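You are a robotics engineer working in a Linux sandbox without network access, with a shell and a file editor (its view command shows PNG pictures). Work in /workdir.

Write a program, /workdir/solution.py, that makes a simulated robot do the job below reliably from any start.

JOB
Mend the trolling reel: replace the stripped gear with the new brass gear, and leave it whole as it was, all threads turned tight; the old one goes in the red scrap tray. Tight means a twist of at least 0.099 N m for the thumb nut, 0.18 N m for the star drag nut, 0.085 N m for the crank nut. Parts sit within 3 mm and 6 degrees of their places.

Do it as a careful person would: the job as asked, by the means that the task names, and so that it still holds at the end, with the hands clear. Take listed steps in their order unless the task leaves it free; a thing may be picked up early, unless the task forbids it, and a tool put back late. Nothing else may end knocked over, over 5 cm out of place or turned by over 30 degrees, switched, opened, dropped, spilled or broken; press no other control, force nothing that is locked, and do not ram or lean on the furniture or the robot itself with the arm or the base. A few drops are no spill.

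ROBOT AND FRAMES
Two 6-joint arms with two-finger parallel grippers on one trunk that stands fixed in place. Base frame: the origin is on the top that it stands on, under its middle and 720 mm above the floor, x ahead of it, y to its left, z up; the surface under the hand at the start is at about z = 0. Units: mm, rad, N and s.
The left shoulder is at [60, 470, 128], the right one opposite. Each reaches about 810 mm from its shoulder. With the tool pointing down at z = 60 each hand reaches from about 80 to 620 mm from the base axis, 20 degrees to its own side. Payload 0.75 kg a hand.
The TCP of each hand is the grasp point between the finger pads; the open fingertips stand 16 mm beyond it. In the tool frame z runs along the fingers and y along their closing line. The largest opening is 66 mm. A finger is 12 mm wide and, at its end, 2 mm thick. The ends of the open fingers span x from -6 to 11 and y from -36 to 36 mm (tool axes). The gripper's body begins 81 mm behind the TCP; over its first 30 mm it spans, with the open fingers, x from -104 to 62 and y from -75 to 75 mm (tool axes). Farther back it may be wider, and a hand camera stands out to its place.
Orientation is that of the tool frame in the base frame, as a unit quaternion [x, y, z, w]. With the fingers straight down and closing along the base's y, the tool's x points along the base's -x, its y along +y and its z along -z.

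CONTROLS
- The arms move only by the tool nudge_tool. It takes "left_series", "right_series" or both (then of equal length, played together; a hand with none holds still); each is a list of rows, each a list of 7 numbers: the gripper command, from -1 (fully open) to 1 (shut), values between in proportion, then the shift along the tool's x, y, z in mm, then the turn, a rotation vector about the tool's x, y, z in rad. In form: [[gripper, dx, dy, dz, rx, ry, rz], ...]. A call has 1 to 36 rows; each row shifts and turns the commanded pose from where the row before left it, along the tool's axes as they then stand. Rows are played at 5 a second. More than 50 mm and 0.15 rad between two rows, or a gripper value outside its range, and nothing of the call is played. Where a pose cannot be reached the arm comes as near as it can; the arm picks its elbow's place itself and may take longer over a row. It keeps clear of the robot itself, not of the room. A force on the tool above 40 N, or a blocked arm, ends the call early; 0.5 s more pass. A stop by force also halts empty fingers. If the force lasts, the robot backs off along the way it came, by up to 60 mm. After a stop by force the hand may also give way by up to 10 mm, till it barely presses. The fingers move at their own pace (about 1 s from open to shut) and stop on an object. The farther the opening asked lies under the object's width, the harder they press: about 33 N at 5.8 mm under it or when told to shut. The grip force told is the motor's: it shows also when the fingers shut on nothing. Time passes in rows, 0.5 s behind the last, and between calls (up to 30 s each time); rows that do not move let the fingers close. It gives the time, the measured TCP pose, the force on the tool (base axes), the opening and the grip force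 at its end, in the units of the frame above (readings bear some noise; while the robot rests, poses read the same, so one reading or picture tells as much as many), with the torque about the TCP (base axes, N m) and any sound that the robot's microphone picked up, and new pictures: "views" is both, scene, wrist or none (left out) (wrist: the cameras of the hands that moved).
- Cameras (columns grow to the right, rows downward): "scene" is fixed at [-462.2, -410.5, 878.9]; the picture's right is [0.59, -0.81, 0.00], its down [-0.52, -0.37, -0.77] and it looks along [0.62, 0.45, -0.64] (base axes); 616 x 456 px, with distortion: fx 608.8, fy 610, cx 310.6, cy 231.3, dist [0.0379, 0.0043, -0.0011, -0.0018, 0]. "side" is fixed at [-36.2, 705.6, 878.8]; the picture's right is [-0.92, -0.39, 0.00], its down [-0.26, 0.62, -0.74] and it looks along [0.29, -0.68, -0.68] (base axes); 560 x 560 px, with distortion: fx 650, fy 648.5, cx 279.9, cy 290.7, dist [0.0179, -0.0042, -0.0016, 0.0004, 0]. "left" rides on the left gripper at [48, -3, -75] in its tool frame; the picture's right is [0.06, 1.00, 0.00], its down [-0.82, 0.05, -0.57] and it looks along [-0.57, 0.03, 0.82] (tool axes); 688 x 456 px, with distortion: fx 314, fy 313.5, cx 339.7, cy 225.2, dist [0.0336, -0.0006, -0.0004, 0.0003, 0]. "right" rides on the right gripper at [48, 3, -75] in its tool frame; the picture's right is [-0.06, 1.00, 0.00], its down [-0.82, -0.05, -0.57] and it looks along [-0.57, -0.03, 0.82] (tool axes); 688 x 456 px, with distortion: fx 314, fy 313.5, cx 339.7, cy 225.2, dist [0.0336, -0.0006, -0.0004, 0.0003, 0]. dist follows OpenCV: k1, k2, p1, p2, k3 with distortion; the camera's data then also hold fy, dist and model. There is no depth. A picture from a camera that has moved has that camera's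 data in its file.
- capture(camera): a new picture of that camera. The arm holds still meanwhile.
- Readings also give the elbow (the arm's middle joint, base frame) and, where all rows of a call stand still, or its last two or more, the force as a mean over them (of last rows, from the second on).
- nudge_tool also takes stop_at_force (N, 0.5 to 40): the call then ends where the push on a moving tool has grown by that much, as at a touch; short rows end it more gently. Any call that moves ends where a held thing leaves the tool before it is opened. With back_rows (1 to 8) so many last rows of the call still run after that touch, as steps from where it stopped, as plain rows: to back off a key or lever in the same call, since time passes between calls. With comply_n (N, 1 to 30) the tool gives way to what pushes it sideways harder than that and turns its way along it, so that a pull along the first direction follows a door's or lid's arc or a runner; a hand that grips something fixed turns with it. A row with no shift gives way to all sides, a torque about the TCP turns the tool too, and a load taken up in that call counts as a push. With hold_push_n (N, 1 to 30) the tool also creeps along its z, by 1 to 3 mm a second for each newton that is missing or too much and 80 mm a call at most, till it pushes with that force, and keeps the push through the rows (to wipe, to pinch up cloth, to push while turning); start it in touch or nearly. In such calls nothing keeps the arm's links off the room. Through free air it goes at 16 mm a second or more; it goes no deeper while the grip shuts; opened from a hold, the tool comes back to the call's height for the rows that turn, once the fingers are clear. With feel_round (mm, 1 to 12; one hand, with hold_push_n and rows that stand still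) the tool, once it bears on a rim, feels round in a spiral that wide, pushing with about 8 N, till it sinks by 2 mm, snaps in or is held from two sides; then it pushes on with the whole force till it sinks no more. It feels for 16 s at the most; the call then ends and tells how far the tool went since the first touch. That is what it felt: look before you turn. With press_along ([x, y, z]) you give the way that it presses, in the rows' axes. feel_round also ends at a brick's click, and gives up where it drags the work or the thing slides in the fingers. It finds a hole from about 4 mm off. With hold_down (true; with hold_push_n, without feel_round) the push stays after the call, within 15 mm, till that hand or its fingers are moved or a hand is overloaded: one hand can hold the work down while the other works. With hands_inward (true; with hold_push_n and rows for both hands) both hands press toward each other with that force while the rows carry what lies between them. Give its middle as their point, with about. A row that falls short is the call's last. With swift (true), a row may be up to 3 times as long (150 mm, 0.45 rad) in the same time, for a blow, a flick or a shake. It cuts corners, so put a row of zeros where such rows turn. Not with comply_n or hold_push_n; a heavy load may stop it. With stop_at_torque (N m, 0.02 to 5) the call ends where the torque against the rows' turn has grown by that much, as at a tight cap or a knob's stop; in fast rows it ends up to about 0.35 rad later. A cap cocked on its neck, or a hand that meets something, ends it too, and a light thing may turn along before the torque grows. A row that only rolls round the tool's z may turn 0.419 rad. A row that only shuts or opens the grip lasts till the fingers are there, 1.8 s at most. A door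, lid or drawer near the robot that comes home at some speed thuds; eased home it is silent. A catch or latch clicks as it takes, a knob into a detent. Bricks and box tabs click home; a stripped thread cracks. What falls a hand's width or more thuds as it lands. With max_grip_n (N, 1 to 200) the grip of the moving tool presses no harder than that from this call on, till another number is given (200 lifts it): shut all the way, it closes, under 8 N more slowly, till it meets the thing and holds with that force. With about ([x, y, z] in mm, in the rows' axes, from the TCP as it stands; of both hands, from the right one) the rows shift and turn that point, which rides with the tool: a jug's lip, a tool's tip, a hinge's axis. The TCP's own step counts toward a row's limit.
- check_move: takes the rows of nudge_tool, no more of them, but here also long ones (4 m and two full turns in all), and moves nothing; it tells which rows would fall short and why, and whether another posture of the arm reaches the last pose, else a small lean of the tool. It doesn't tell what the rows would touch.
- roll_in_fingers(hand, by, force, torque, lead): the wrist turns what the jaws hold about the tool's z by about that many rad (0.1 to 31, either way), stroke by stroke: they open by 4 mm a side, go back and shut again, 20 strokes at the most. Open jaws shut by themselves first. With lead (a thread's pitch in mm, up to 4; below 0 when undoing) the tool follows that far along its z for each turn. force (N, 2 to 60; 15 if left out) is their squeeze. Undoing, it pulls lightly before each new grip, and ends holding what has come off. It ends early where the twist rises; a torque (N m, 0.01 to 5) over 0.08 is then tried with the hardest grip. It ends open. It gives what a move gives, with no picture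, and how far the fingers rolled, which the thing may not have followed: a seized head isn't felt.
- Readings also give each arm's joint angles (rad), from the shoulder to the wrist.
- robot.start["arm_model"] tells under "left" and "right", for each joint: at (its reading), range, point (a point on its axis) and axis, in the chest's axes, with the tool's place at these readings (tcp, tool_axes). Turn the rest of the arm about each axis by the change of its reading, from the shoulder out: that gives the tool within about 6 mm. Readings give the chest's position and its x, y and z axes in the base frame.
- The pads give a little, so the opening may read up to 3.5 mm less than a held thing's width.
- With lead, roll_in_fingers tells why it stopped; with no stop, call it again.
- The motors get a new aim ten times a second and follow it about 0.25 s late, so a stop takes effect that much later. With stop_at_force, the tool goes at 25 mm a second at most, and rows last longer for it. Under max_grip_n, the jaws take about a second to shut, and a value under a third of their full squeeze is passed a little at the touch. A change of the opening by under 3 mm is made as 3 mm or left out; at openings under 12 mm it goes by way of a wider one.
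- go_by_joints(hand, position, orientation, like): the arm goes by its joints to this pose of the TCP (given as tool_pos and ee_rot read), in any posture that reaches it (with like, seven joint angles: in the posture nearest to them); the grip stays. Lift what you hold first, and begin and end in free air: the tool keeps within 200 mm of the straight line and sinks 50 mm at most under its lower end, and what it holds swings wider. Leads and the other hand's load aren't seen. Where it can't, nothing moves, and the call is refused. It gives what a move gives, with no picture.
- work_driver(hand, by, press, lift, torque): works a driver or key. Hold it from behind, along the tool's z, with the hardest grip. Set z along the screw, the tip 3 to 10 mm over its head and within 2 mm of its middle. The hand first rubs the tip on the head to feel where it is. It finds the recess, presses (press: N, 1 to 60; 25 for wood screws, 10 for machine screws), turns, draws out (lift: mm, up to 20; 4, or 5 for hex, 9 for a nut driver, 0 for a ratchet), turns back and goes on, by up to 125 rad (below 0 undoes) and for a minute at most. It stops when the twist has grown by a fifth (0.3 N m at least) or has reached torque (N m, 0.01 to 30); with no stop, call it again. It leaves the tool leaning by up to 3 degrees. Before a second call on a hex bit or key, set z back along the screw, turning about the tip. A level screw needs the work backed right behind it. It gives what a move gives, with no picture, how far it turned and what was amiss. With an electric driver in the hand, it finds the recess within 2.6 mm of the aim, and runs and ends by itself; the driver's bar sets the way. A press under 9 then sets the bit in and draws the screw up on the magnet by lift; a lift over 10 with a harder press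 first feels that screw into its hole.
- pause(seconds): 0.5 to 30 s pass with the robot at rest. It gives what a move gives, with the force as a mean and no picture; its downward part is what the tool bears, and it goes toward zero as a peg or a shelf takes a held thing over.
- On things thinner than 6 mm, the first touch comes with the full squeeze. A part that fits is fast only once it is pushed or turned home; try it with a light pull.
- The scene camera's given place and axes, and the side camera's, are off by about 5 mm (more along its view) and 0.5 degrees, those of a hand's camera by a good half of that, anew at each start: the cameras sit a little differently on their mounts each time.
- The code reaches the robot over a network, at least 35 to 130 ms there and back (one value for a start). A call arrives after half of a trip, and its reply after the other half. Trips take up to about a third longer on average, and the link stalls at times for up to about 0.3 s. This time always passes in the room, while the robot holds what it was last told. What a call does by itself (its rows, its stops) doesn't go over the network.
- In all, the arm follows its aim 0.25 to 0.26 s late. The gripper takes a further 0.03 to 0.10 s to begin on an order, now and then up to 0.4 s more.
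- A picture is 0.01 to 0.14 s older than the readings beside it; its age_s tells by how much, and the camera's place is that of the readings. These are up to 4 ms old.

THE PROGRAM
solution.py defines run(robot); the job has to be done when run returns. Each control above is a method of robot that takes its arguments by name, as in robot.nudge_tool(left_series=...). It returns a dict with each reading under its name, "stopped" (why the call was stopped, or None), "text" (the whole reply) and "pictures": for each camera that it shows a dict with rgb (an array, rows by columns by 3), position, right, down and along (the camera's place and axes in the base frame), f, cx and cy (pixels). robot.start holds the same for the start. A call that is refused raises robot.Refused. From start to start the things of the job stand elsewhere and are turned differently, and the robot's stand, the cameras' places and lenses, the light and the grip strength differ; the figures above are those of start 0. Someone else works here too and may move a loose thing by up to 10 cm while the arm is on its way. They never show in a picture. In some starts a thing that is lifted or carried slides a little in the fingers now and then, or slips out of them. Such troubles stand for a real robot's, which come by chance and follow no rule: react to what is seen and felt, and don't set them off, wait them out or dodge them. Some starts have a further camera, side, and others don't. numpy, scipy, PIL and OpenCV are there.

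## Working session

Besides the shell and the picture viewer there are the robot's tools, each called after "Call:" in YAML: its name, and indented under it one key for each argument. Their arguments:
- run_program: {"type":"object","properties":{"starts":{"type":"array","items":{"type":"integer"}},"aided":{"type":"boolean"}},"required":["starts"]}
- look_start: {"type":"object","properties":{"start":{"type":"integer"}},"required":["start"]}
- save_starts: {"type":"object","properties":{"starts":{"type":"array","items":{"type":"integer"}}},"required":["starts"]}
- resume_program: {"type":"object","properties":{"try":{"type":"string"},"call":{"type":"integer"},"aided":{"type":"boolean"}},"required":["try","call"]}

Start 0 reads:
t: 0.0
left_tool_pos: [300.4, 470.0, 326.3]
left_ee_rot: [0.003, 1.0, 0.001, -0.003]
left_wrist_force: [-0.1, 0.0, -0.1]
left_ft_torque: [-0.02, -0.01, -0.01]
left_width: 66.0
left_finger_force: 0.1
left_joint angles: [0.002, -0.337, 0.0, 1.585, -0.002, 1.901, -0.005]
left_elbow: [16.8, 470.1, 431.0]
right_tool_pos: [335.2, -460.2, 322.2]
right_ee_rot: [0.004, 1.0, -0.002, -0.004]
right_wrist_force: [-0.4, -0.5, -0.6]
right_ft_torque: [0.0, -0.06, -0.01]
right_width: 66.0
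right_finger_force: 0.0
right_joint angles: [0.038, -0.227, 0.0, 1.499, -0.003, 1.878, 0.044]
right_elbow: [50.1, -470.1, 433.9]
chest position: [-0.0, -0.1, 128.1]
chest axes: [[1.0, 0.0, 0.0], [0.0, 1.0, 0.0], [0.0, 0.0, 1.0]]
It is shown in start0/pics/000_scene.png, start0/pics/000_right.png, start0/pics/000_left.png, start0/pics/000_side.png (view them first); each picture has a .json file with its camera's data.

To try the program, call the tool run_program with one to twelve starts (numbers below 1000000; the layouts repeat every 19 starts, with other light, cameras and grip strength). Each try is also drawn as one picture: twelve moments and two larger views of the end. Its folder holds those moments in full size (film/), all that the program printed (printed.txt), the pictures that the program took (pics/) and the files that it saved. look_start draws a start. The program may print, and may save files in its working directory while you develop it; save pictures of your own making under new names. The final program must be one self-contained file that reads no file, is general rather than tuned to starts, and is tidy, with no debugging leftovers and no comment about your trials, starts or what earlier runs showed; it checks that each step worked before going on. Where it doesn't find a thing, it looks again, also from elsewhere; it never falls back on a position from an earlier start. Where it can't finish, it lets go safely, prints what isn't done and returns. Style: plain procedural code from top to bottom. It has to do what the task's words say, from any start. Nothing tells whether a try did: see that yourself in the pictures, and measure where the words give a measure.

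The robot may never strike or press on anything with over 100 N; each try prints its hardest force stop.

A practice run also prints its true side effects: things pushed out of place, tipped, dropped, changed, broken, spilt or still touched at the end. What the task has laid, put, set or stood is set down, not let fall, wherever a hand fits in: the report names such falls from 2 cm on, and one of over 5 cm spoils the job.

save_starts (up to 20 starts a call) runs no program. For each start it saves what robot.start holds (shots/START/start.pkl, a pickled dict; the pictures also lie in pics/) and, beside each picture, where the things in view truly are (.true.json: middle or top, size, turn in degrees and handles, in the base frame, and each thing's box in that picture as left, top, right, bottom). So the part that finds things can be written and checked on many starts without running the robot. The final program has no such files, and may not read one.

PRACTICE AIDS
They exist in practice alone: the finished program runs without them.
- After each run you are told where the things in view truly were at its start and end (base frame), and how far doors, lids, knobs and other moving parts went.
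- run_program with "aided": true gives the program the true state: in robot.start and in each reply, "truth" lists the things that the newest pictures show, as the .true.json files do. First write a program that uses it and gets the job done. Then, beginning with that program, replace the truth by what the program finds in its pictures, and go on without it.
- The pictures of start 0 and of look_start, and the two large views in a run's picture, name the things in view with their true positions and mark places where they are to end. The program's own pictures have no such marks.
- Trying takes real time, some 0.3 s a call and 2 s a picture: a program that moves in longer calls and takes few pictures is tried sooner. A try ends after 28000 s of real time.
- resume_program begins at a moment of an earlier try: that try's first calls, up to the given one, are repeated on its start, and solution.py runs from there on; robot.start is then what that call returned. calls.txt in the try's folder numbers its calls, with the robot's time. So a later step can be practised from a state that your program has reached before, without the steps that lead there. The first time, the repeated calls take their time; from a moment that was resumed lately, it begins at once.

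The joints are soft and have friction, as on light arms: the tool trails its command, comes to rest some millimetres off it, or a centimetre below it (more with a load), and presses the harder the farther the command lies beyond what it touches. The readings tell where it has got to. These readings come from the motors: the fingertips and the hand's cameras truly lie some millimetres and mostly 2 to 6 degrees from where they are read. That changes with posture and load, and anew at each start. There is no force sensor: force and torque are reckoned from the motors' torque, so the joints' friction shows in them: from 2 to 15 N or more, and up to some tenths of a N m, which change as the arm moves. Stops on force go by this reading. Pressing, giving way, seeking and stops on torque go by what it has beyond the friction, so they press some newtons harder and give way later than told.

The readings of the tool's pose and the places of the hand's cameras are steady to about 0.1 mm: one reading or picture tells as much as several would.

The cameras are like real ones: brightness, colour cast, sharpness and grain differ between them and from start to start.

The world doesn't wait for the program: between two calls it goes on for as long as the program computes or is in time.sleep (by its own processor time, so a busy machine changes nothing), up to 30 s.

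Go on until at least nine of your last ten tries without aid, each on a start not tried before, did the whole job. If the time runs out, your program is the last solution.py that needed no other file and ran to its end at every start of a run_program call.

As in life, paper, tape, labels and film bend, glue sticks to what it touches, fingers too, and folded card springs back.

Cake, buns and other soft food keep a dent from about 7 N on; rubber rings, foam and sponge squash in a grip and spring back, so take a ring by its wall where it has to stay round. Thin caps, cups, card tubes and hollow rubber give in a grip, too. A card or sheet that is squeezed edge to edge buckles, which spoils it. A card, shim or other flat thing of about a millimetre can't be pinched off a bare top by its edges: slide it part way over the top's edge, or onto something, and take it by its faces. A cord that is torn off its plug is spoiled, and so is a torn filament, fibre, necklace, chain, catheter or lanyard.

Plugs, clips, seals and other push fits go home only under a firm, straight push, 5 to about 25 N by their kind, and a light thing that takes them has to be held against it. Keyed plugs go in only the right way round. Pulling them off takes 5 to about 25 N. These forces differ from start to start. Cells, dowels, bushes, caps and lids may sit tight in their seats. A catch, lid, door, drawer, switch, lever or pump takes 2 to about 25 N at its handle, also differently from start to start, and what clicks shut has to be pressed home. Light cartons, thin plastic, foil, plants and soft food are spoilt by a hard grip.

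```bash
cd /workdir; ls -laR . | head -50; cat start0/pics/*.json; nproc; free -g; python3 -V; pip list 2>/dev/null
```

```text
.:
total 16
drwxr-xr-x  4 agent agent 4096 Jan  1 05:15 .
drwxr-xr-x 22 root  root  4096 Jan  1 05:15 ..
drwxr-xr-x  2 agent agent 4096 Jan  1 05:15 pics
drwxr-xr-x  3 agent agent 4096 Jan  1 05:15 start0

./pics:
total 8
drwxr-xr-x 2 agent agent 4096 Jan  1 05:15 .
drwxr-xr-x 4 agent agent 4096 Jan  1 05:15 ..

./start0:
total 12
drwxr-xr-x 3 agent agent 4096 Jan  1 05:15 .
drwxr-xr-x 4 agent agent 4096 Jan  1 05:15 ..
drwxr-xr-x 2 agent agent 4096 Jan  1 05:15 pics

./start0/pics:
total 1764
drwxr-xr-x 2 agent agent   4096 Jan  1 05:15 .
drwxr-xr-x 3 agent agent   4096 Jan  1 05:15 ..
-rw-r--r-- 1 agent agent    272 Jan  1  1970 000_left.json
-rw-r--r-- 1 agent agent 391434 Jan  1  1970 000_left.png
-rw-r--r-- 1 agent agent    277 Jan  1  1970 000_right.json
-rw-r--r-- 1 agent agent 436136 Jan  1  1970 000_right.png
-rw-r--r-- 1 agent agent    275 Jan  1  1970 000_scene.json
-rw-r--r-- 1 agent agent 475450 Jan  1  1970 000_scene.png
-rw-r--r-- 1 agent agent    275 Jan  1  1970 000_side.json
-rw-r--r-- 1 agent agent 470815 Jan  1  1970 000_side.png
{"position": [252.2, 467.3, 400.9], "right": [-0.054, 0.9986, 0.0015], "down": [0.8203, 0.0434, 0.5703], "along": [0.5694, 0.032, -0.8214], "f": 314.0, "cx": 339.7, "cy": 225.2, "fy": 313.5, "dist": [0.0336, -0.0006, -0.0004, 0.0003, 0], "model": "radial", "age_s": 0.029}{"position": [288.1, -456.4, 397.5], "right": [0.0675, 0.9977, -0.0049], "down": [0.8208, -0.0527, 0.5688], "along": [0.5672, -0.0424, -0.8224], "f": 314.0, "cx": 339.7, "cy": 225.2, "fy": 313.5, "dist": [0.0336, -0.0006, -0.0004, 0.0003, 0], "model": "radial", "age_s": 0.036}{"position": [-462.2, -410.5, 878.9], "right": [0.5861, -0.8102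, 0.0], "down": [-0.5161, -0.3733, -0.7709], "along": [0.6246, 0.4518, -0.637], "f": 608.8, "cx": 310.6, "cy": 231.3, "fy": 610.0, "dist": [0.0379, 0.0043, -0.0011, -0.0018, 0], "model": "radial", "age_s": 0.087}{"position": [-36.2, 705.6, 878.8], "right": [-0.9213, -0.3889, 0.0], "down": [-0.2627, 0.6223, -0.7374], "along": [0.2868, -0.6793, -0.6755], "f": 650.0, "cx": 279.9, "cy": 290.7, "fy": 648.5, "dist": [0.0179, -0.0042, -0.0016, 0.0004, 0], "model": "radial", "age_s": 0.112}2
               total        used        free      shared  buff/cache   available
Mem:               3           0           3           0           0           3
Swap:              0           0           0
Python 3.13.15
```

View /workdir/start0/pics/000_scene.png

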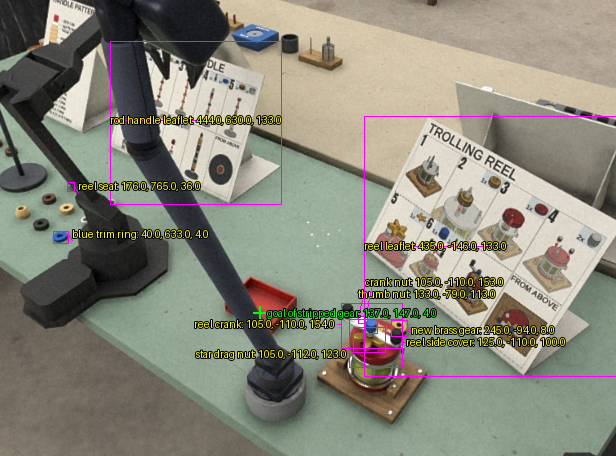

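View /workdir/start0/pics/000_right.png

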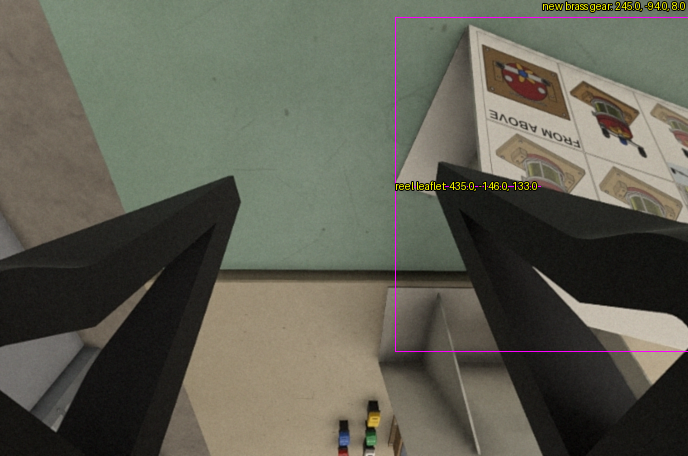

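View /workdir/start0/pics/000_left.png

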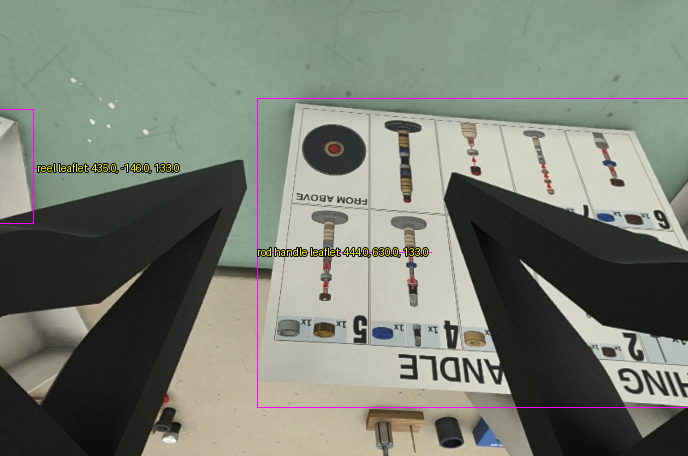

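View /workdir/start0/pics/000_side.png

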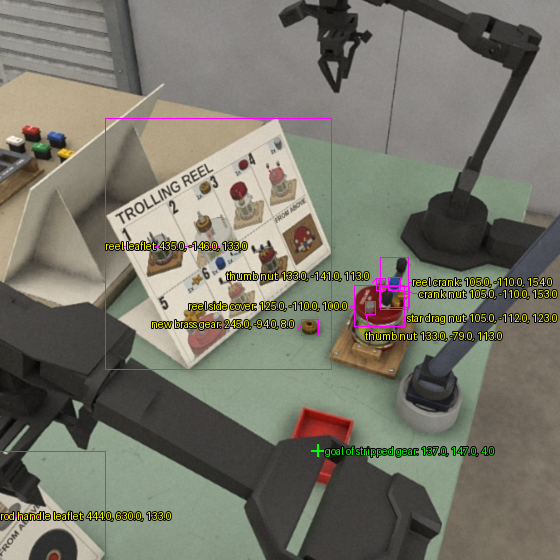

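Call:
save_starts:
  starts: [0,1,2,3,4,5,6,7,8,9,10,11,12,13,14,15,16,17,18]

```text
shots/0: start.pkl, pics/000_scene.true.json, pics/000_right.true.json, pics/000_left.true.json, pics/000_side.true.json
shots/1: start.pkl, pics/000_scene.true.json, pics/000_right.true.json, pics/000_left.true.json, pics/000_side.true.json
shots/2: start.pkl, pics/000_scene.true.json, pics/000_right.true.json, pics/000_left.true.json, pics/000_side.true.json
shots/3: start.pkl, pics/000_scene.true.json, pics/000_right.true.json, pics/000_left.true.json, pics/000_side.true.json
shots/4: start.pkl, pics/000_scene.true.json, pics/000_right.true.json, pics/000_left.true.json, pics/000_side.true.json
shots/5: start.pkl, pics/000_scene.true.json, pics/000_right.true.json, pics/000_left.true.json, pics/000_side.true.json
shots/6: start.pkl, pics/000_scene.true.json, pics/000_right.true.json, pics/000_left.true.json, pics/000_side.true.json
shots/7: start.pkl, pics/000_scene.true.json, pics/000_right.true.json, pics/000_left.true.json, pics/000_side.true.json
shots/8: start.pkl, pics/000_scene.true.json, pics/000_right.true.json, pics/000_left.true.json, pics/000_side.true.json
shots/9: start.pkl, pics/000_scene.true.json, pics/000_right.true.json, pics/000_left.true.json, pics/000_side.true.json
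shots/10: start.pkl, pics/000_scene.true.json, pics/000_right.true.json, pics/000_left.true.json, pics/000_side.true.json
shots/11: start.pkl, pics/000_scene.true.json, pics/000_right.true.json, pics/000_left.true.json, pics/000_side.true.json
shots/12: start.pkl, pics/000_scene.true.json, pics/000_right.true.json, pics/000_left.true.json, pics/000_side.true.json
shots/13: start.pkl, pics/000_scene.true.json, pics/000_right.true.json, pics/000_left.true.json, pics/000_side.true.json
shots/14: start.pkl, pics/000_scene.true.json, pics/000_right.true.json, pics/000_left.true.json, pics/000_side.true.json
shots/15: start.pkl, pics/000_scene.true.json, pics/000_right.true.json, pics/000_left.true.json, pics/000_side.true.json
shots/16: start.pkl, pics/000_scene.true.json, pics/000_right.true.json, pics/000_left.true.json, pics/000_side.true.json
shots/17: start.pkl, pics/000_scene.true.json, pics/000_right.true.json, pics/000_left.true.json, pics/000_side.true.json
shots/18: start.pkl, pics/000_scene.true.json, pics/000_right.true.json, pics/000_left.true.json, pics/000_side.true.json
```

```bash
cd /workdir; ls -R shots/0; cat shots/0/pics/000_scene.true.json; echo; cat shots/0/pics/000_side.true.json; python3 -c "
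import pickle
s=pickle.load(open('shots/0/start.pkl','rb'))
for k,v in s.items():
    if k=='pictures':
        for c,p in v.items(): print(c,{a:(b if a!='rgb' else b.shape) for a,b in p.items()})
    else: print(k,repr(v))
"
```

```text
shots/0:
pics
start.pkl

shots/0/pics:
000_left.json
000_left.png
000_left.true.json
000_right.json
000_right.png
000_right.true.json
000_scene.json
000_scene.png
000_scene.true.json
000_side.json
000_side.png
000_side.true.json
{"time_s": 0.0, "things": [{"name": "new brass gear", "centre": [245.0, -94.0, 8.0], "size": [30.0, 30.0, 16.0], "yaw": -46.0, "tilt": 0, "foot_top_z": [0.0, 16.0], "box": [391, 320, 407, 336]}, {"name": "reel side cover", "centre": [125.0, -110.0, 100.0], "size": [84.0, 84.0, 32.0], "yaw": -90.0, "tilt": 0, "foot_top_z": [84.0, 116.0], "box": [349, 319, 402, 367]}, {"name": "reel crank", "centre": [105.0, -110.0, 154.0], "size": [106.0, 20.0, 33.0], "yaw": -90.0, "tilt": 0, "foot_top_z": [137.0, 170.0], "box": [341, 303, 402, 348]}, {"name": "thumb nut", "centre": [133.0, -79.0, 113.0], "size": [16.0, 16.0, 18.0], "yaw": -90.0, "tilt": 0, "foot_top_z": [104.0, 122.0], "box": [358, 316, 367, 323]}, {"name": "thumb nut", "centre": [133.0, -141.0, 113.0], "size": [16.0, 16.0, 18.0], "yaw": -90.0, "tilt": 0, "foot_top_z": [104.0, 122.0]}, {"name": "star drag nut", "centre": [105.0, -112.0, 123.0], "size": [49.0, 52.0, 14.0], "yaw": -90.0, "tilt": 0, "foot_top_z": [116.0, 130.0], "box": [353, 327, 385, 352]}, {"name": "crank nut", "centre": [105.0, -110.0, 153.0], "size": [18.0, 18.0, 15.0], "yaw": -90.0, "tilt": 0, "foot_top_z": [145.0, 160.0], "box": [365, 319, 377, 333]}, {"name": "red scrap tray", "top": [137.0, 147.0, 4.0], "size": [100.0, 74.0], "yaw": -85.0}, {"name": "rod handle leaflet", "centre": [444.0, 630.0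, 133.0], "size": [420.0, 193.0, 265.0], "yaw": -90.0, "tilt": 0, "foot_top_z": [0.0, 265.0], "box": [110, 41, 281, 204]}, {"name": "reel leaflet", "centre": [435.0, -146.0, 133.0], "size": [420.0, 193.0, 265.0], "yaw": -107.0, "tilt": 0, "foot_top_z": [0.0, 265.0], "box": [364, 116, 624, 376]}, {"name": "reel seat", "centre": [176.0, 765.0, 36.0], "size": [28.0, 28.0, 72.0], "yaw": -74.0, "tilt": 0, "foot_top_z": [0.0, 72.0], "box": [67, 182, 74, 191]}, {"name": "blue trim ring", "centre": [40.0, 633.0, 4.0], "size": [30.0, 30.0, 8.0], "yaw": -121.0, "tilt": 0, "foot_top_z": [0.0, 8.0], "box": [53, 231, 68, 243]}]}
{"time_s": 0.0, "things": [{"name": "new brass gear", "centre": [245.0, -94.0, 8.0], "size": [30.0, 30.0, 16.0], "yaw": -46.0, "tilt": 0, "foot_top_z": [0.0, 16.0], "box": [301, 319, 318, 335]}, {"name": "reel side cover", "centre": [125.0, -110.0, 100.0], "size": [84.0, 84.0, 32.0], "yaw": -90.0, "tilt": 0, "foot_top_z": [84.0, 116.0], "box": [354, 285, 404, 326]}, {"name": "reel crank", "centre": [105.0, -110.0, 154.0], "size": [106.0, 20.0, 33.0], "yaw": -90.0, "tilt": 0, "foot_top_z": [137.0, 170.0], "box": [380, 257, 408, 309]}, {"name": "thumb nut", "centre": [133.0, -79.0, 113.0], "size": [16.0, 16.0, 18.0], "yaw": -90.0, "tilt": 0, "foot_top_z": [104.0, 122.0], "box": [365, 301, 375, 314]}, {"name": "thumb nut", "centre": [133.0, -141.0, 113.0], "size": [16.0, 16.0, 18.0], "yaw": -90.0, "tilt": 0, "foot_top_z": [104.0, 122.0], "box": [376, 278, 385, 290]}, {"name": "star drag nut", "centre": [105.0, -112.0, 123.0], "size": [49.0, 52.0, 14.0], "yaw": -90.0, "tilt": 0, "foot_top_z": [116.0, 130.0], "box": [379, 286, 409, 307]}, {"name": "crank nut", "centre": [105.0, -110.0, 153.0], "size": [18.0, 18.0, 15.0], "yaw": -90.0, "tilt": 0, "foot_top_z": [145.0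, 160.0], "box": [388, 277, 400, 290]}, {"name": "red scrap tray", "top": [137.0, 147.0, 4.0], "size": [100.0, 74.0], "yaw": -85.0}, {"name": "rod handle leaflet", "centre": [444.0, 630.0, 133.0], "size": [420.0, 193.0, 265.0], "yaw": -90.0, "tilt": 0, "foot_top_z": [0.0, 265.0], "box": [-13, 451, 105, 583]}, {"name": "reel leaflet", "centre": [435.0, -146.0, 133.0], "size": [420.0, 193.0, 265.0], "yaw": -107.0, "tilt": 0, "foot_top_z": [0.0, 265.0], "box": [105, 118, 331, 369]}, {"name": "reel seat", "centre": [176.0, 765.0, 36.0], "size": [28.0, 28.0, 72.0], "yaw": -74.0, "tilt": 0, "foot_top_z": [0.0, 72.0]}, {"name": "blue trim ring", "centre": [40.0, 633.0, 4.0], "size": [30.0, 30.0, 8.0], "yaw": -121.0, "tilt": 0, "foot_top_z": [0.0, 8.0]}]}stopped None
text 't: 0.0\nleft_tool_pos: [300.4, 470.0, 326.3]\nleft_ee_rot: [0.003, 1.0, 0.001, -0.003]\nleft_wrist_force: [-0.1, 0.0, -0.1]\nleft_ft_torque: [-0.02, -0.01, -0.01]\nleft_width: 66.0\nleft_finger_force: 0.1\nleft_joint angles: [0.002, -0.337, 0.0, 1.585, -0.002, 1.901, -0.005]\nleft_elbow: [16.8, 470.1, 431.0]\nright_tool_pos: [335.2, -460.2, 322.2]\nright_ee_rot: [0.004, 1.0, -0.002, -0.004]\nright_wrist_force: [-0.4, -0.5, -0.6]\nright_ft_torque: [0.0, -0.06, -0.01]\nright_width: 66.0\nright_finger_force: 0.0\nright_joint angles: [0.038, -0.227, 0.0, 1.499, -0.003, 1.878, 0.044]\nright_elbow: [50.1, -470.1, 433.9]\nchest position: [-0.0, -0.1, 128.1]\nchest axes: [[1.0, 0.0, 0.0], [0.0, 1.0, 0.0], [0.0, 0.0, 1.0]]'
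t 0.0
left_tool_pos [300.4, 470.0, 326.3]
left_ee_rot [0.003, 1.0, 0.001, -0.003]
left_wrist_force [-0.1, 0.0, -0.1]
left_ft_torque [-0.02, -0.01, -0.01]
left_width 66.0
left_finger_force 0.1
left_joint angles [0.002, -0.337, 0.0, 1.585, -0.002, 1.901, -0.005]
left_elbow [16.8, 470.1, 431.0]
right_tool_pos [335.2, -460.2, 322.2]
right_ee_rot [0.004, 1.0, -0.002, -0.004]
right_wrist_force [-0.4, -0.5, -0.6]
right_ft_torque [0.0, -0.06, -0.01]
right_width 66.0
right_finger_force 0.0
right_joint angles [0.038, -0.227, 0.0, 1.499, -0.003, 1.878, 0.044]
right_elbow [50.1, -470.1, 433.9]
chest position [-0.0, -0.1, 128.1]
chest axes [[1.0, 0.0, 0.0], [0.0, 1.0, 0.0], [0.0, 0.0, 1.0]]
scene {'position': array([-462.2, -410.5,  878.9]), 'right': array([ 0.5861, -0.8102,  0.    ]), 'down': array([-0.5161, -0.3733, -0.7709]), 'along': array([ 0.6246,  0.4518, -0.637 ]), 'f': 608.8, 'cx': 310.6, 'cy': 231.3, 'fy': 610.0, 'dist': array([ 0.0379,  0.0043, -0.0011, -0.0018,  0.    ]), 'model': 'radial', 'age_s': 0.087, 'rgb': (456, 616, 3)}
right {'position': array([ 288.1, -456.4,  397.5]), 'right': array([ 0.0675,  0.9977, -0.0049]), 'down': array([ 0.8208, -0.0527,  0.5688]), 'along': array([ 0.5672, -0.0424, -0.8224]), 'f': 314.0, 'cx': 339.7, 'cy': 225.2, 'fy': 313.5, 'dist': array([ 0.0336, -0.0006, -0.0004,  0.0003,  0.    ]), 'model': 'radial', 'age_s': 0.036, 'rgb': (456, 688, 3)}
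left {'position': array([252.2, 467.3, 400.9]), 'right': array([-0.054 ,  0.9986,  0.0015]), 'down': array([0.8203, 0.0434, 0.5703]), 'along': array([ 0.5694,  0.032 , -0.8214]), 'f': 314.0, 'cx': 339.7, 'cy': 225.2, 'fy': 313.5, 'dist': array([ 0.0336, -0.0006, -0.0004,  0.0003,  0.    ]), 'model': 'radial', 'age_s': 0.029, 'rgb': (456, 688, 3)}
side {'position': array([-36.2, 705.6, 878.8]), 'right': array([-0.9213, -0.3889,  0.    ]), 'down': array([-0.2627,  0.6223, -0.7374]), 'along': array([ 0.2868, -0.6793, -0.6755]), 'f': 650.0, 'cx': 279.9, 'cy': 290.7, 'fy': 648.5, 'dist': array([ 0.0179, -0.0042, -0.0016,  0.0004,  0.    ]), 'model': 'radial', 'age_s': 0.112, 'rgb': (560, 560, 3)}
arm_model {'left': {'at': [0.0014, -0.33685, 0.00017, 1.58493, -0.00192, 1.89997, -0.00471], 'range': [[-3.05433, 3.05433], [-1.81514, 1.22173], [0.0, 0.0], [0.03491, 3.10669], [-3.05433, 3.05433], [-1.8326, 2.19911], [-3.05433, 3.05433]], 'point': [[60.0, 470.0, -48.0], [60.0, 470.0, 0.0], [60.0, 470.0, 0.0], [17.0, 470.1, 302.9], [206.7, 469.8, 366.3], [301.6, 469.7, 398.0], [300.9, 469.9, 293.3]], 'axis': [[0.0, 0.0, -1.0], [0.0014, 1.0, 0.0], [0.0, 0.0, 0.0], [0.0014, 1.0, 0.0], [-0.9484, 0.0013, -0.3171], [0.0007, 1.0, 0.0019], [0.0064, -0.0019, 1.0]], 'slides': [False, False, False, False, False, False, False], 'tcp': [300.4, 470.1, 198.3], 'tool_axes': [[-1.0, 0.0046, 0.0056], [0.0046, 1.0, 0.0019], [-0.0056, 0.0019, -1.0]]}, 'right': {'at': [0.0384, -0.22759, 0.0, 1.49959, -0.00367, 1.87797, 0.04294], 'range': [[-3.05433, 3.05433], [-1.81514, 1.22173], [0.0, 0.0], [0.03491, 3.10669], [-3.05433, 3.05433], [-1.8326, 2.19911], [-3.05433, 3.05433]], 'point': [[60.0, -470.0, -48.0], [60.0, -470.0, 0.0], [60.0, -470.0, 0.0], [50.3, -470.4, 305.7], [241.3, -463.0, 364.6], [336.8, -459.4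, 394.0], [336.0, -459.8, 289.3]], 'axis': [[0.0, 0.0, 1.0], [-0.0383, 0.9993, 0.0], [0.0, 0.0, 0.0], [-0.0383, 0.9993, 0.0], [0.955, 0.0366, 0.2943], [-0.0373, 0.9993, -0.0034], [-0.0083, -0.0037, -1.0]], 'slides': [False, False, False, False, False, False, False], 'tcp': [335.3, -460.1, 194.3], 'tool_axes': [[-1.0, 0.0065, 0.0075], [0.0065, 1.0, -0.0038], [-0.0075, -0.0038, -1.0]]}}
```

```bash
cd /workdir; cat > tab.py <<'E'
import json,glob,pickle
for s in range(19):
    th={}
    for f in glob.glob(f'shots/{s}/pics/*.true.json'):
        for t in json.load(open(f))['things']:
            key=(t['name'],tuple(t.get('centre',t.get('top'))))
            th[key]=t
    st=pickle.load(open(f'shots/{s}/start.pkl','rb'))
    print('==',s,[k for k in st if k in('scene','side','left','right')],st['left_tool_pos'],st['right_tool_pos'],st['scene']['position'],st['scene']['rgb'].shape,st['chest position'], st['left']['rgb'].shape,st['left']['f'])
    for k in sorted(th):
        t=th[k]
        print('   ',k[0],k[1],t['size'],t['yaw'],t.get('foot_top_z'))
E
python3 tab.py
```

```text
Traceback (most recent call last):
  File "/workdir/tab.py", line 9, in <module>
    print('==',s,[k for k in st if k in('scene','side','left','right')],st['left_tool_pos'],st['right_tool_pos'],st['scene']['position'],st['scene']['rgb'].shape,st['chest position'], st['left']['rgb'].shape,st['left']['f'])
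                                                                                                                 ~~^^^^^^^^^
KeyError: 'scene'
```

```bash
cd /workdir; mkdir -p tmp; python3 -c "
import pickle,cv2,numpy as np
ims=[]
for s in range(19):
    st=pickle.load(open(f'shots/{s}/start.pkl','rb'))
    im=cv2.resize(st['scene']['rgb'],(616,456))[:,:,::-1].copy()
    cv2.putText(im,str(s),(10,30),0,1,(0,255,255),2)
    ims.append(im)
ims+= [np.zeros_like(ims[0])]*5
for k in range(3):
    a=ims[k*9:k*9+9]
    a+= [np.zeros_like(ims[0])]*(9-len(a))
    cv2.imwrite(f'tmp/scenes{k}.png',np.vstack([np.hstack(a[i*3:i*3+3]) for i in range(3)]))
"
```

```text
Traceback (most recent call last):
  File "<string>", line 6, in <module>
    im=cv2.resize(st['scene']['rgb'],(616,456))[:,:,::-1].copy()
                  ~~^^^^^^^^^
KeyError: 'scene'
```

```bash
cd /workdir; sed -i "s/st=pickle.load(open(f'shots\/{s}\/start.pkl','rb'))/st=pickle.load(open(f'shots\/{s}\/start.pkl','rb')); st.update(st['pictures'])/" tab.py; python3 tab.py | grep -v -e 'rod handle' -e 'reel seat' -e 'trim ring'
```

```text
== 0 ['scene', 'right', 'left', 'side'] [300.4, 470.0, 326.3] [335.2, -460.2, 322.2] [-462.2 -410.5  878.9] (456, 616, 3) [-0.0, -0.1, 128.1] (456, 688, 3) 314.0
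    crank nut (105.0, -110.0, 153.0) [18.0, 18.0, 15.0] -90.0 [145.0, 160.0]
    new brass gear (245.0, -94.0, 8.0) [30.0, 30.0, 16.0] -46.0 [0.0, 16.0]
    red scrap tray (137.0, 147.0, 4.0) [100.0, 74.0] -85.0 None
    reel crank (105.0, -110.0, 154.0) [106.0, 20.0, 33.0] -90.0 [137.0, 170.0]
    reel leaflet (435.0, -146.0, 133.0) [420.0, 193.0, 265.0] -107.0 [0.0, 265.0]
    reel side cover (125.0, -110.0, 100.0) [84.0, 84.0, 32.0] -90.0 [84.0, 116.0]
    star drag nut (105.0, -112.0, 123.0) [49.0, 52.0, 14.0] -90.0 [116.0, 130.0]
    thumb nut (133.0, -141.0, 113.0) [16.0, 16.0, 18.0] -90.0 [104.0, 122.0]
    thumb nut (133.0, -79.0, 113.0) [16.0, 16.0, 18.0] -90.0 [104.0, 122.0]
== 1 ['scene', 'right', 'left', 'side'] [300.3, 470.4, 326.4] [304.9, -286.8, 322.0] [-181.6 -548.2  837.8] (456, 616, 3) [0.2, -0.2, 128.1] (456, 688, 3) 314.0
    crank nut (105.0, -110.0, 153.0) [18.0, 18.0, 15.0] -90.0 [145.0, 160.0]
    new brass gear (263.0, -31.0, 8.0) [30.0, 30.0, 16.0] 18.0 [0.0, 16.0]
    red scrap tray (123.0, 163.0, 4.0) [100.0, 74.0] -56.0 None
    reel crank (105.0, -110.0, 154.0) [106.0, 20.0, 33.0] -90.0 [137.0, 170.0]
    reel leaflet (424.0, -130.0, 133.0) [420.0, 193.0, 265.0] -91.0 [0.0, 265.0]
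    reel side cover (125.0, -110.0, 100.0) [84.0, 84.0, 32.0] -90.0 [84.0, 116.0]
    star drag nut (105.0, -112.0, 123.0) [49.0, 52.0, 14.0] -90.0 [116.0, 130.0]
    thumb nut (133.0, -141.0, 113.0) [16.0, 16.0, 18.0] -90.0 [104.0, 122.0]
    thumb nut (133.0, -79.0, 113.0) [16.0, 16.0, 18.0] -90.0 [104.0, 122.0]
== 2 ['scene', 'right', 'left', 'side'] [300.5, 470.5, 325.5] [265.4, -323.5, 322.5] [-342.3 -345.3  879.2] (456, 616, 3) [0.1, 0.0, 128.0] (456, 688, 3) 314.0
    crank nut (105.0, -110.0, 153.0) [18.0, 18.0, 15.0] -90.0 [145.0, 160.0]
    new brass gear (141.0, -268.0, 8.0) [30.0, 30.0, 16.0] -56.0 [0.0, 16.0]
    red scrap tray (142.0, 140.0, 4.0) [100.0, 74.0] -127.0 None
    reel crank (105.0, -110.0, 154.0) [106.0, 20.0, 33.0] -90.0 [137.0, 170.0]
    reel leaflet (435.0, -99.0, 133.0) [420.0, 193.0, 265.0] -102.0 [0.0, 265.0]
    reel side cover (125.0, -110.0, 100.0) [84.0, 84.0, 32.0] -90.0 [84.0, 116.0]
    star drag nut (105.0, -112.0, 123.0) [49.0, 52.0, 14.0] -90.0 [116.0, 130.0]
    thumb nut (133.0, -79.0, 113.0) [16.0, 16.0, 18.0] -90.0 [104.0, 122.0]
== 3 ['scene', 'right', 'left', 'side'] [300.5, 469.8, 326.4] [312.4, -385.4, 321.9] [-247.8 -636.6  826.7] (456, 616, 3) [0.1, 0.1, 128.1] (456, 688, 3) 314.0
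    crank nut (105.0, -110.0, 153.0) [18.0, 18.0, 15.0] -90.0 [145.0, 160.0]
    new brass gear (1.0, -167.0, 8.0) [30.0, 30.0, 16.0] -129.0 [0.0, 16.0]
    red scrap tray (160.0, 119.0, 4.0) [100.0, 74.0] -56.0 None
    reel crank (105.0, -110.0, 154.0) [106.0, 20.0, 33.0] -90.0 [137.0, 170.0]
    reel leaflet (455.0, -93.0, 133.0) [420.0, 193.0, 265.0] -87.0 [0.0, 265.0]
    reel side cover (125.0, -110.0, 100.0) [84.0, 84.0, 32.0] -90.0 [84.0, 116.0]
    star drag nut (105.0, -112.0, 123.0) [49.0, 52.0, 14.0] -90.0 [116.0, 130.0]
    thumb nut (133.0, -141.0, 113.0) [16.0, 16.0, 18.0] -90.0 [104.0, 122.0]
    thumb nut (133.0, -79.0, 113.0) [16.0, 16.0, 18.0] -90.0 [104.0, 122.0]
== 4 ['scene', 'right', 'left', 'side'] [277.8, 84.8, 319.9] [301.3, -186.1, 320.1] [ -95.1 -579.7  828.8] (456, 616, 3) [0.0, -0.1, 128.0] (456, 688, 3) 314.0
    crank nut (105.0, -10.0, 153.0) [18.0, 18.0, 15.0] -90.0 [145.0, 160.0]
    new brass gear (118.0, -158.0, 8.0) [30.0, 30.0, 16.0] -82.0 [0.0, 16.0]
    red scrap tray (89.0, 164.0, 4.0) [100.0, 74.0] -76.0 None
    red scrap tray (89.0, 164.0, 13.0) [110.0, 84.0, 26.0] -76.0 [0.0, 26.0]
    reel crank (105.0, -10.0, 154.0) [106.0, 20.0, 33.0] -90.0 [137.0, 170.0]
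    reel leaflet (445.0, -77.0, 133.0) [420.0, 193.0, 265.0] -79.0 [0.0, 265.0]
    reel side cover (125.0, -10.0, 100.0) [84.0, 84.0, 32.0] -90.0 [84.0, 116.0]
    star drag nut (105.0, -12.0, 123.0) [49.0, 52.0, 14.0] -90.0 [116.0, 130.0]
    thumb nut (133.0, -41.0, 113.0) [16.0, 16.0, 18.0] -90.0 [104.0, 122.0]
    thumb nut (133.0, 21.0, 113.0) [16.0, 16.0, 18.0] -90.0 [104.0, 122.0]
== 5 ['scene', 'right', 'left', 'side'] [300.5, 470.6, 346.7] [268.0, -385.2, 350.0] [ 100.2 -876.6  443. ] (456, 616, 3) [-0.0, 0.1, 128.1] (456, 688, 3) 314.0
    crank nut (105.0, -60.0, 153.0) [18.0, 18.0, 15.0] -90.0 [145.0, 160.0]
    new brass gear (98.0, -280.0, 8.0) [30.0, 30.0, 16.0] 127.0 [0.0, 16.0]
    red scrap tray (187.0, 145.0, 4.0) [100.0, 74.0] -99.0 None
    reel crank (105.0, -60.0, 154.0) [106.0, 20.0, 33.0] -90.0 [137.0, 170.0]
    reel leaflet (429.0, -178.0, 133.0) [420.0, 193.0, 265.0] -81.0 [0.0, 265.0]
    reel side cover (125.0, -60.0, 100.0) [84.0, 84.0, 32.0] -90.0 [84.0, 116.0]
    star drag nut (105.0, -62.0, 123.0) [49.0, 52.0, 14.0] -90.0 [116.0, 130.0]
    thumb nut (133.0, -91.0, 113.0) [16.0, 16.0, 18.0] -90.0 [104.0, 122.0]
    thumb nut (133.0, -29.0, 113.0) [16.0, 16.0, 18.0] -90.0 [104.0, 122.0]
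== 6 ['scene', 'right', 'left', 'side'] [300.6, 470.2, 325.8] [313.4, -345.3, 322.1] [-475.  -500.5  732.4] (456, 616, 3) [0.1, 0.0, 128.1] (456, 688, 3) 314.0
    crank nut (105.0, -110.0, 153.0) [18.0, 18.0, 15.0] -90.0 [145.0, 160.0]
    new brass gear (10.0, -143.0, 8.0) [30.0, 30.0, 16.0] 8.0 [0.0, 16.0]
    red scrap tray (166.0, 118.0, 4.0) [100.0, 74.0] -114.0 None
    reel crank (105.0, -110.0, 154.0) [106.0, 20.0, 33.0] -90.0 [137.0, 170.0]
    reel leaflet (481.0, -161.0, 133.0) [420.0, 193.0, 265.0] -99.0 [0.0, 265.0]
    reel side cover (125.0, -110.0, 100.0) [84.0, 84.0, 32.0] -90.0 [84.0, 116.0]
    star drag nut (105.0, -112.0, 123.0) [49.0, 52.0, 14.0] -90.0 [116.0, 130.0]
    thumb nut (133.0, -141.0, 113.0) [16.0, 16.0, 18.0] -90.0 [104.0, 122.0]
    thumb nut (133.0, -79.0, 113.0) [16.0, 16.0, 18.0] -90.0 [104.0, 122.0]
== 7 ['scene', 'right', 'left', 'side'] [300.1, 469.8, 326.1] [280.5, -311.0, 322.0] [ -54.8 -445.9  958.6] (456, 616, 3) [0.1, 0.1, 128.0] (456, 688, 3) 314.0
    crank nut (105.0, -110.0, 153.0) [18.0, 18.0, 15.0] -90.0 [145.0, 160.0]
    new brass gear (101.0, -258.0, 8.0) [30.0, 30.0, 16.0] -164.0 [0.0, 16.0]
    red scrap tray (195.0, 133.0, 4.0) [100.0, 74.0] -54.0 None
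    reel crank (105.0, -110.0, 154.0) [106.0, 20.0, 33.0] -90.0 [137.0, 170.0]
    reel leaflet (436.0, -101.0, 133.0) [420.0, 193.0, 265.0] -85.0 [0.0, 265.0]
    reel side cover (125.0, -110.0, 100.0) [84.0, 84.0, 32.0] -90.0 [84.0, 116.0]
    star drag nut (105.0, -112.0, 123.0) [49.0, 52.0, 14.0] -90.0 [116.0, 130.0]
    thumb nut (133.0, -141.0, 113.0) [16.0, 16.0, 18.0] -90.0 [104.0, 122.0]
    thumb nut (133.0, -79.0, 113.0) [16.0, 16.0, 18.0] -90.0 [104.0, 122.0]
== 8 ['scene', 'right', 'left', 'side'] [264.1, 120.7, 320.4] [270.1, -106.9, 319.9] [ -68.2 -546.8  792.2] (456, 616, 3) [-0.1, -0.0, 127.9] (456, 688, 3) 314.0
    crank nut (105.0, -10.0, 153.0) [18.0, 18.0, 15.0] -90.0 [145.0, 160.0]
    new brass gear (114.0, -142.0, 8.0) [30.0, 30.0, 16.0] 86.0 [0.0, 16.0]
    red scrap tray (152.0, 165.0, 4.0) [100.0, 74.0] -116.0 None
    red scrap tray (152.0, 165.0, 13.0) [110.0, 84.0, 26.0] -116.0 [0.0, 26.0]
    reel crank (105.0, -10.0, 154.0) [106.0, 20.0, 33.0] -90.0 [137.0, 170.0]
    reel leaflet (416.0, 6.0, 133.0) [420.0, 193.0, 265.0] -72.0 [0.0, 265.0]
    reel side cover (125.0, -10.0, 100.0) [84.0, 84.0, 32.0] -90.0 [84.0, 116.0]
    star drag nut (105.0, -12.0, 123.0) [49.0, 52.0, 14.0] -90.0 [116.0, 130.0]
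    thumb nut (133.0, -41.0, 113.0) [16.0, 16.0, 18.0] -90.0 [104.0, 122.0]
    thumb nut (133.0, 21.0, 113.0) [16.0, 16.0, 18.0] -90.0 [104.0, 122.0]
== 9 ['scene', 'right', 'left', 'side'] [300.9, 187.3, 321.2] [277.6, -85.7, 320.4] [-280.7 -378.9  890.8] (456, 616, 3) [-0.1, -0.0, 128.1] (456, 688, 3) 314.0
    crank nut (105.0, -10.0, 153.0) [18.0, 18.0, 15.0] -90.0 [145.0, 160.0]
    new brass gear (16.0, -96.0, 8.0) [30.0, 30.0, 16.0] 19.0 [0.0, 16.0]
    red scrap tray (39.0, 210.0, 4.0) [100.0, 74.0] -90.0 None
    red scrap tray (39.0, 210.0, 13.0) [110.0, 84.0, 26.0] -90.0 [0.0, 26.0]
    reel crank (105.0, -10.0, 154.0) [106.0, 20.0, 33.0] -90.0 [137.0, 170.0]
    reel leaflet (326.0, -116.0, 133.0) [420.0, 193.0, 265.0] -92.0 [0.0, 265.0]
    reel side cover (125.0, -10.0, 100.0) [84.0, 84.0, 32.0] -90.0 [84.0, 116.0]
    star drag nut (105.0, -12.0, 123.0) [49.0, 52.0, 14.0] -90.0 [116.0, 130.0]
    thumb nut (133.0, -41.0, 113.0) [16.0, 16.0, 18.0] -90.0 [104.0, 122.0]
    thumb nut (133.0, 21.0, 113.0) [16.0, 16.0, 18.0] -90.0 [104.0, 122.0]
== 10 ['scene', 'right', 'left', 'side'] [270.0, 107.2, 320.8] [259.9, -129.1, 320.9] [-331.1  501.9  766.6] (456, 616, 3) [0.1, -0.0, 128.0] (456, 688, 3) 314.0
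    crank nut (105.0, -10.0, 153.0) [18.0, 18.0, 15.0] -90.0 [145.0, 160.0]
    new brass gear (148.0, -126.0, 8.0) [30.0, 30.0, 16.0] -83.0 [0.0, 16.0]
    red scrap tray (90.0, 189.0, 4.0) [100.0, 74.0] -57.0 None
    red scrap tray (90.0, 189.0, 13.0) [110.0, 84.0, 26.0] -57.0 [0.0, 26.0]
    reel crank (105.0, -10.0, 154.0) [106.0, 20.0, 33.0] -90.0 [137.0, 170.0]
    reel leaflet (391.0, -41.0, 133.0) [420.0, 193.0, 265.0] -73.0 [0.0, 265.0]
    reel side cover (125.0, -10.0, 100.0) [84.0, 84.0, 32.0] -90.0 [84.0, 116.0]
    star drag nut (105.0, -12.0, 123.0) [49.0, 52.0, 14.0] -90.0 [116.0, 130.0]
    thumb nut (133.0, -41.0, 113.0) [16.0, 16.0, 18.0] -90.0 [104.0, 122.0]
    thumb nut (133.0, 21.0, 113.0) [16.0, 16.0, 18.0] -90.0 [104.0, 122.0]
== 11 ['scene', 'right', 'left', 'side'] [300.5, 469.7, 326.3] [277.2, -432.1, 322.7] [-118.3  650.7  909.9] (456, 616, 3) [0.1, -0.1, 128.0] (456, 688, 3) 314.0
    crank nut (105.0, -110.0, 153.0) [18.0, 18.0, 15.0] -90.0 [145.0, 160.0]
    new brass gear (228.0, -207.0, 8.0) [30.0, 30.0, 16.0] -160.0 [0.0, 16.0]
    red scrap tray (136.0, 54.0, 4.0) [100.0, 74.0] -93.0 None
    reel crank (105.0, -110.0, 154.0) [106.0, 20.0, 33.0] -90.0 [137.0, 170.0]
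    reel leaflet (420.0, -155.0, 133.0) [420.0, 193.0, 265.0] -100.0 [0.0, 265.0]
    reel side cover (125.0, -110.0, 100.0) [84.0, 84.0, 32.0] -90.0 [84.0, 116.0]
    star drag nut (105.0, -112.0, 123.0) [49.0, 52.0, 14.0] -90.0 [116.0, 130.0]
    thumb nut (133.0, -141.0, 113.0) [16.0, 16.0, 18.0] -90.0 [104.0, 122.0]
    thumb nut (133.0, -79.0, 113.0) [16.0, 16.0, 18.0] -90.0 [104.0, 122.0]
== 12 ['scene', 'right', 'left', 'side'] [300.4, 469.8, 326.3] [351.8, -483.2, 321.6] [-401.6 -838.7  579.9] (456, 616, 3) [-0.0, -0.1, 128.1] (456, 688, 3) 314.0
    crank nut (105.0, -110.0, 153.0) [18.0, 18.0, 15.0] -90.0 [145.0, 160.0]
    new brass gear (19.0, -171.0, 8.0) [30.0, 30.0, 16.0] -33.0 [0.0, 16.0]
    red scrap tray (112.0, 102.0, 4.0) [100.0, 74.0] -89.0 None
    reel crank (105.0, -110.0, 154.0) [106.0, 20.0, 33.0] -90.0 [137.0, 170.0]
    reel leaflet (433.0, -137.0, 133.0) [420.0, 193.0, 265.0] -88.0 [0.0, 265.0]
    reel side cover (125.0, -110.0, 100.0) [84.0, 84.0, 32.0] -90.0 [84.0, 116.0]
    star drag nut (105.0, -112.0, 123.0) [49.0, 52.0, 14.0] -90.0 [116.0, 130.0]
    thumb nut (133.0, -141.0, 113.0) [16.0, 16.0, 18.0] -90.0 [104.0, 122.0]
    thumb nut (133.0, -79.0, 113.0) [16.0, 16.0, 18.0] -90.0 [104.0, 122.0]
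== 13 ['scene', 'right', 'left', 'side'] [300.6, 469.7, 326.4] [304.1, -287.9, 321.1] [-233.7 -440.3  903.8] (456, 616, 3) [-0.1, -0.1, 128.0] (456, 688, 3) 314.0
    crank nut (105.0, -110.0, 153.0) [18.0, 18.0, 15.0] -90.0 [145.0, 160.0]
    new brass gear (199.0, -6.0, 8.0) [30.0, 30.0, 16.0] 144.0 [0.0, 16.0]
    red scrap tray (44.0, 165.0, 4.0) [100.0, 74.0] -122.0 None
    reel crank (105.0, -110.0, 154.0) [106.0, 20.0, 33.0] -90.0 [137.0, 170.0]
    reel leaflet (386.0, -100.0, 133.0) [420.0, 193.0, 265.0] -103.0 [0.0, 265.0]
    reel side cover (125.0, -110.0, 100.0) [84.0, 84.0, 32.0] -90.0 [84.0, 116.0]
    star drag nut (105.0, -112.0, 123.0) [49.0, 52.0, 14.0] -90.0 [116.0, 130.0]
    thumb nut (133.0, -141.0, 113.0) [16.0, 16.0, 18.0] -90.0 [104.0, 122.0]
    thumb nut (133.0, -79.0, 113.0) [16.0, 16.0, 18.0] -90.0 [104.0, 122.0]
== 14 ['scene', 'right', 'left', 'side'] [300.9, 470.3, 326.1] [294.5, -197.4, 321.5] [-397.1 -366.   920.4] (456, 616, 3) [0.0, -0.1, 128.1] (456, 688, 3) 314.0
    crank nut (105.0, -10.0, 153.0) [18.0, 18.0, 15.0] -90.0 [145.0, 160.0]
    new brass gear (81.0, -200.0, 8.0) [30.0, 30.0, 16.0] -152.0 [0.0, 16.0]
    red scrap tray (20.0, 128.0, 4.0) [100.0, 74.0] -105.0 None
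    reel crank (105.0, -10.0, 154.0) [106.0, 20.0, 33.0] -90.0 [137.0, 170.0]
    reel leaflet (483.0, -129.0, 133.0) [420.0, 193.0, 265.0] -93.0 [0.0, 265.0]
    reel side cover (125.0, -10.0, 100.0) [84.0, 84.0, 32.0] -90.0 [84.0, 116.0]
    star drag nut (105.0, -12.0, 123.0) [49.0, 52.0, 14.0] -90.0 [116.0, 130.0]
    thumb nut (133.0, -41.0, 113.0) [16.0, 16.0, 18.0] -90.0 [104.0, 122.0]
    thumb nut (133.0, 21.0, 113.0) [16.0, 16.0, 18.0] -90.0 [104.0, 122.0]
== 15 ['scene', 'right', 'left', 'side'] [300.5, 470.2, 325.6] [312.2, -449.0, 322.5] [-461.1 -340.2 1017.8] (456, 616, 3) [0.0, 0.0, 128.1] (456, 688, 3) 314.0
    crank nut (105.0, -110.0, 153.0) [18.0, 18.0, 15.0] -90.0 [145.0, 160.0]
    new brass gear (0.0, -332.0, 8.0) [30.0, 30.0, 16.0] 74.0 [0.0, 16.0]
    red scrap tray (123.0, 137.0, 4.0) [100.0, 74.0] -95.0 None
    reel crank (105.0, -110.0, 154.0) [106.0, 20.0, 33.0] -90.0 [137.0, 170.0]
    reel leaflet (345.0, -86.0, 133.0) [420.0, 193.0, 265.0] -99.0 [0.0, 265.0]
    reel side cover (125.0, -110.0, 100.0) [84.0, 84.0, 32.0] -90.0 [84.0, 116.0]
    star drag nut (105.0, -112.0, 123.0) [49.0, 52.0, 14.0] -90.0 [116.0, 130.0]
    thumb nut (133.0, -141.0, 113.0) [16.0, 16.0, 18.0] -90.0 [104.0, 122.0]
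    thumb nut (133.0, -79.0, 113.0) [16.0, 16.0, 18.0] -90.0 [104.0, 122.0]
== 16 ['scene', 'right', 'left', 'side'] [300.5, 469.8, 326.0] [279.9, -311.8, 322.1] [-241.1 -453.6  880.7] (456, 616, 3) [-0.1, -0.1, 127.9] (456, 688, 3) 314.0
    crank nut (105.0, -110.0, 153.0) [18.0, 18.0, 15.0] -90.0 [145.0, 160.0]
    new brass gear (238.0, -98.0, 8.0) [30.0, 30.0, 16.0] -79.0 [0.0, 16.0]
    red scrap tray (157.0, 59.0, 4.0) [100.0, 74.0] -120.0 None
    reel crank (105.0, -110.0, 154.0) [106.0, 20.0, 33.0] -90.0 [137.0, 170.0]
    reel leaflet (400.0, -77.0, 133.0) [420.0, 193.0, 265.0] -84.0 [0.0, 265.0]
    reel side cover (125.0, -110.0, 100.0) [84.0, 84.0, 32.0] -90.0 [84.0, 116.0]
    star drag nut (105.0, -112.0, 123.0) [49.0, 52.0, 14.0] -90.0 [116.0, 130.0]
    thumb nut (133.0, -141.0, 113.0) [16.0, 16.0, 18.0] -90.0 [104.0, 122.0]
    thumb nut (133.0, -79.0, 113.0) [16.0, 16.0, 18.0] -90.0 [104.0, 122.0]
== 17 ['scene', 'right', 'left', 'side'] [281.6, 70.7, 322.0] [255.6, -137.5, 321.2] [-304.8  393.1  890.4] (456, 616, 3) [0.2, -0.0, 127.8] (456, 688, 3) 314.0
    crank nut (105.0, -10.0, 153.0) [18.0, 18.0, 15.0] -90.0 [145.0, 160.0]
    new brass gear (96.0, -177.0, 8.0) [30.0, 30.0, 16.0] 94.0 [0.0, 16.0]
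    red scrap tray (39.0, 170.0, 4.0) [100.0, 74.0] -70.0 None
    red scrap tray (39.0, 170.0, 13.0) [110.0, 84.0, 26.0] -70.0 [0.0, 26.0]
    reel crank (105.0, -10.0, 154.0) [106.0, 20.0, 33.0] -90.0 [137.0, 170.0]
    reel leaflet (375.0, -94.0, 133.0) [420.0, 193.0, 265.0] -77.0 [0.0, 265.0]
    reel side cover (125.0, -10.0, 100.0) [84.0, 84.0, 32.0] -90.0 [84.0, 116.0]
    star drag nut (105.0, -12.0, 123.0) [49.0, 52.0, 14.0] -90.0 [116.0, 130.0]
    thumb nut (133.0, -41.0, 113.0) [16.0, 16.0, 18.0] -90.0 [104.0, 122.0]
    thumb nut (133.0, 21.0, 113.0) [16.0, 16.0, 18.0] -90.0 [104.0, 122.0]
== 18 ['scene', 'right', 'left', 'side'] [300.4, 470.1, 326.0] [314.3, -399.0, 322.3] [-397.8 -579.5  764.5] (456, 616, 3) [-0.0, -0.0, 127.8] (456, 688, 3) 314.0
    crank nut (105.0, -110.0, 153.0) [18.0, 18.0, 15.0] -90.0 [145.0, 160.0]
    new brass gear (138.0, -332.0, 8.0) [30.0, 30.0, 16.0] 14.0 [0.0, 16.0]
    red scrap tray (134.0, 96.0, 4.0) [100.0, 74.0] -77.0 None
    reel crank (105.0, -110.0, 154.0) [106.0, 20.0, 33.0] -90.0 [137.0, 170.0]
    reel leaflet (380.0, -139.0, 133.0) [420.0, 193.0, 265.0] -102.0 [0.0, 265.0]
    reel side cover (125.0, -110.0, 100.0) [84.0, 84.0, 32.0] -90.0 [84.0, 116.0]
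    star drag nut (105.0, -112.0, 123.0) [49.0, 52.0, 14.0] -90.0 [116.0, 130.0]
    thumb nut (133.0, -141.0, 113.0) [16.0, 16.0, 18.0] -90.0 [104.0, 122.0]
    thumb nut (133.0, -79.0, 113.0) [16.0, 16.0, 18.0] -90.0 [104.0, 122.0]
```

```bash
cd /workdir; mkdir -p tmp; python3 -c "
import pickle,cv2,numpy as np
ims=[]
for s in range(19):
    st=pickle.load(open(f'shots/{s}/start.pkl','rb'))['pictures']
    im=cv2.resize(st['scene']['rgb'],(616,456))[:,:,::-1].copy()
    cv2.putText(im,str(s),(10,30),0,1,(0,255,255),2)
    ims.append(im)
ims+= [np.zeros_like(ims[0])]*5
for k in range(3):
    a=ims[k*9:k*9+9]
    a+= [np.zeros_like(ims[0])]*(9-len(a))
    cv2.imwrite(f'tmp/scenes{k}.png',np.vstack([np.hstack(a[i*3:i*3+3]) for i in range(3)]))
"
```

```text
(no output)
```

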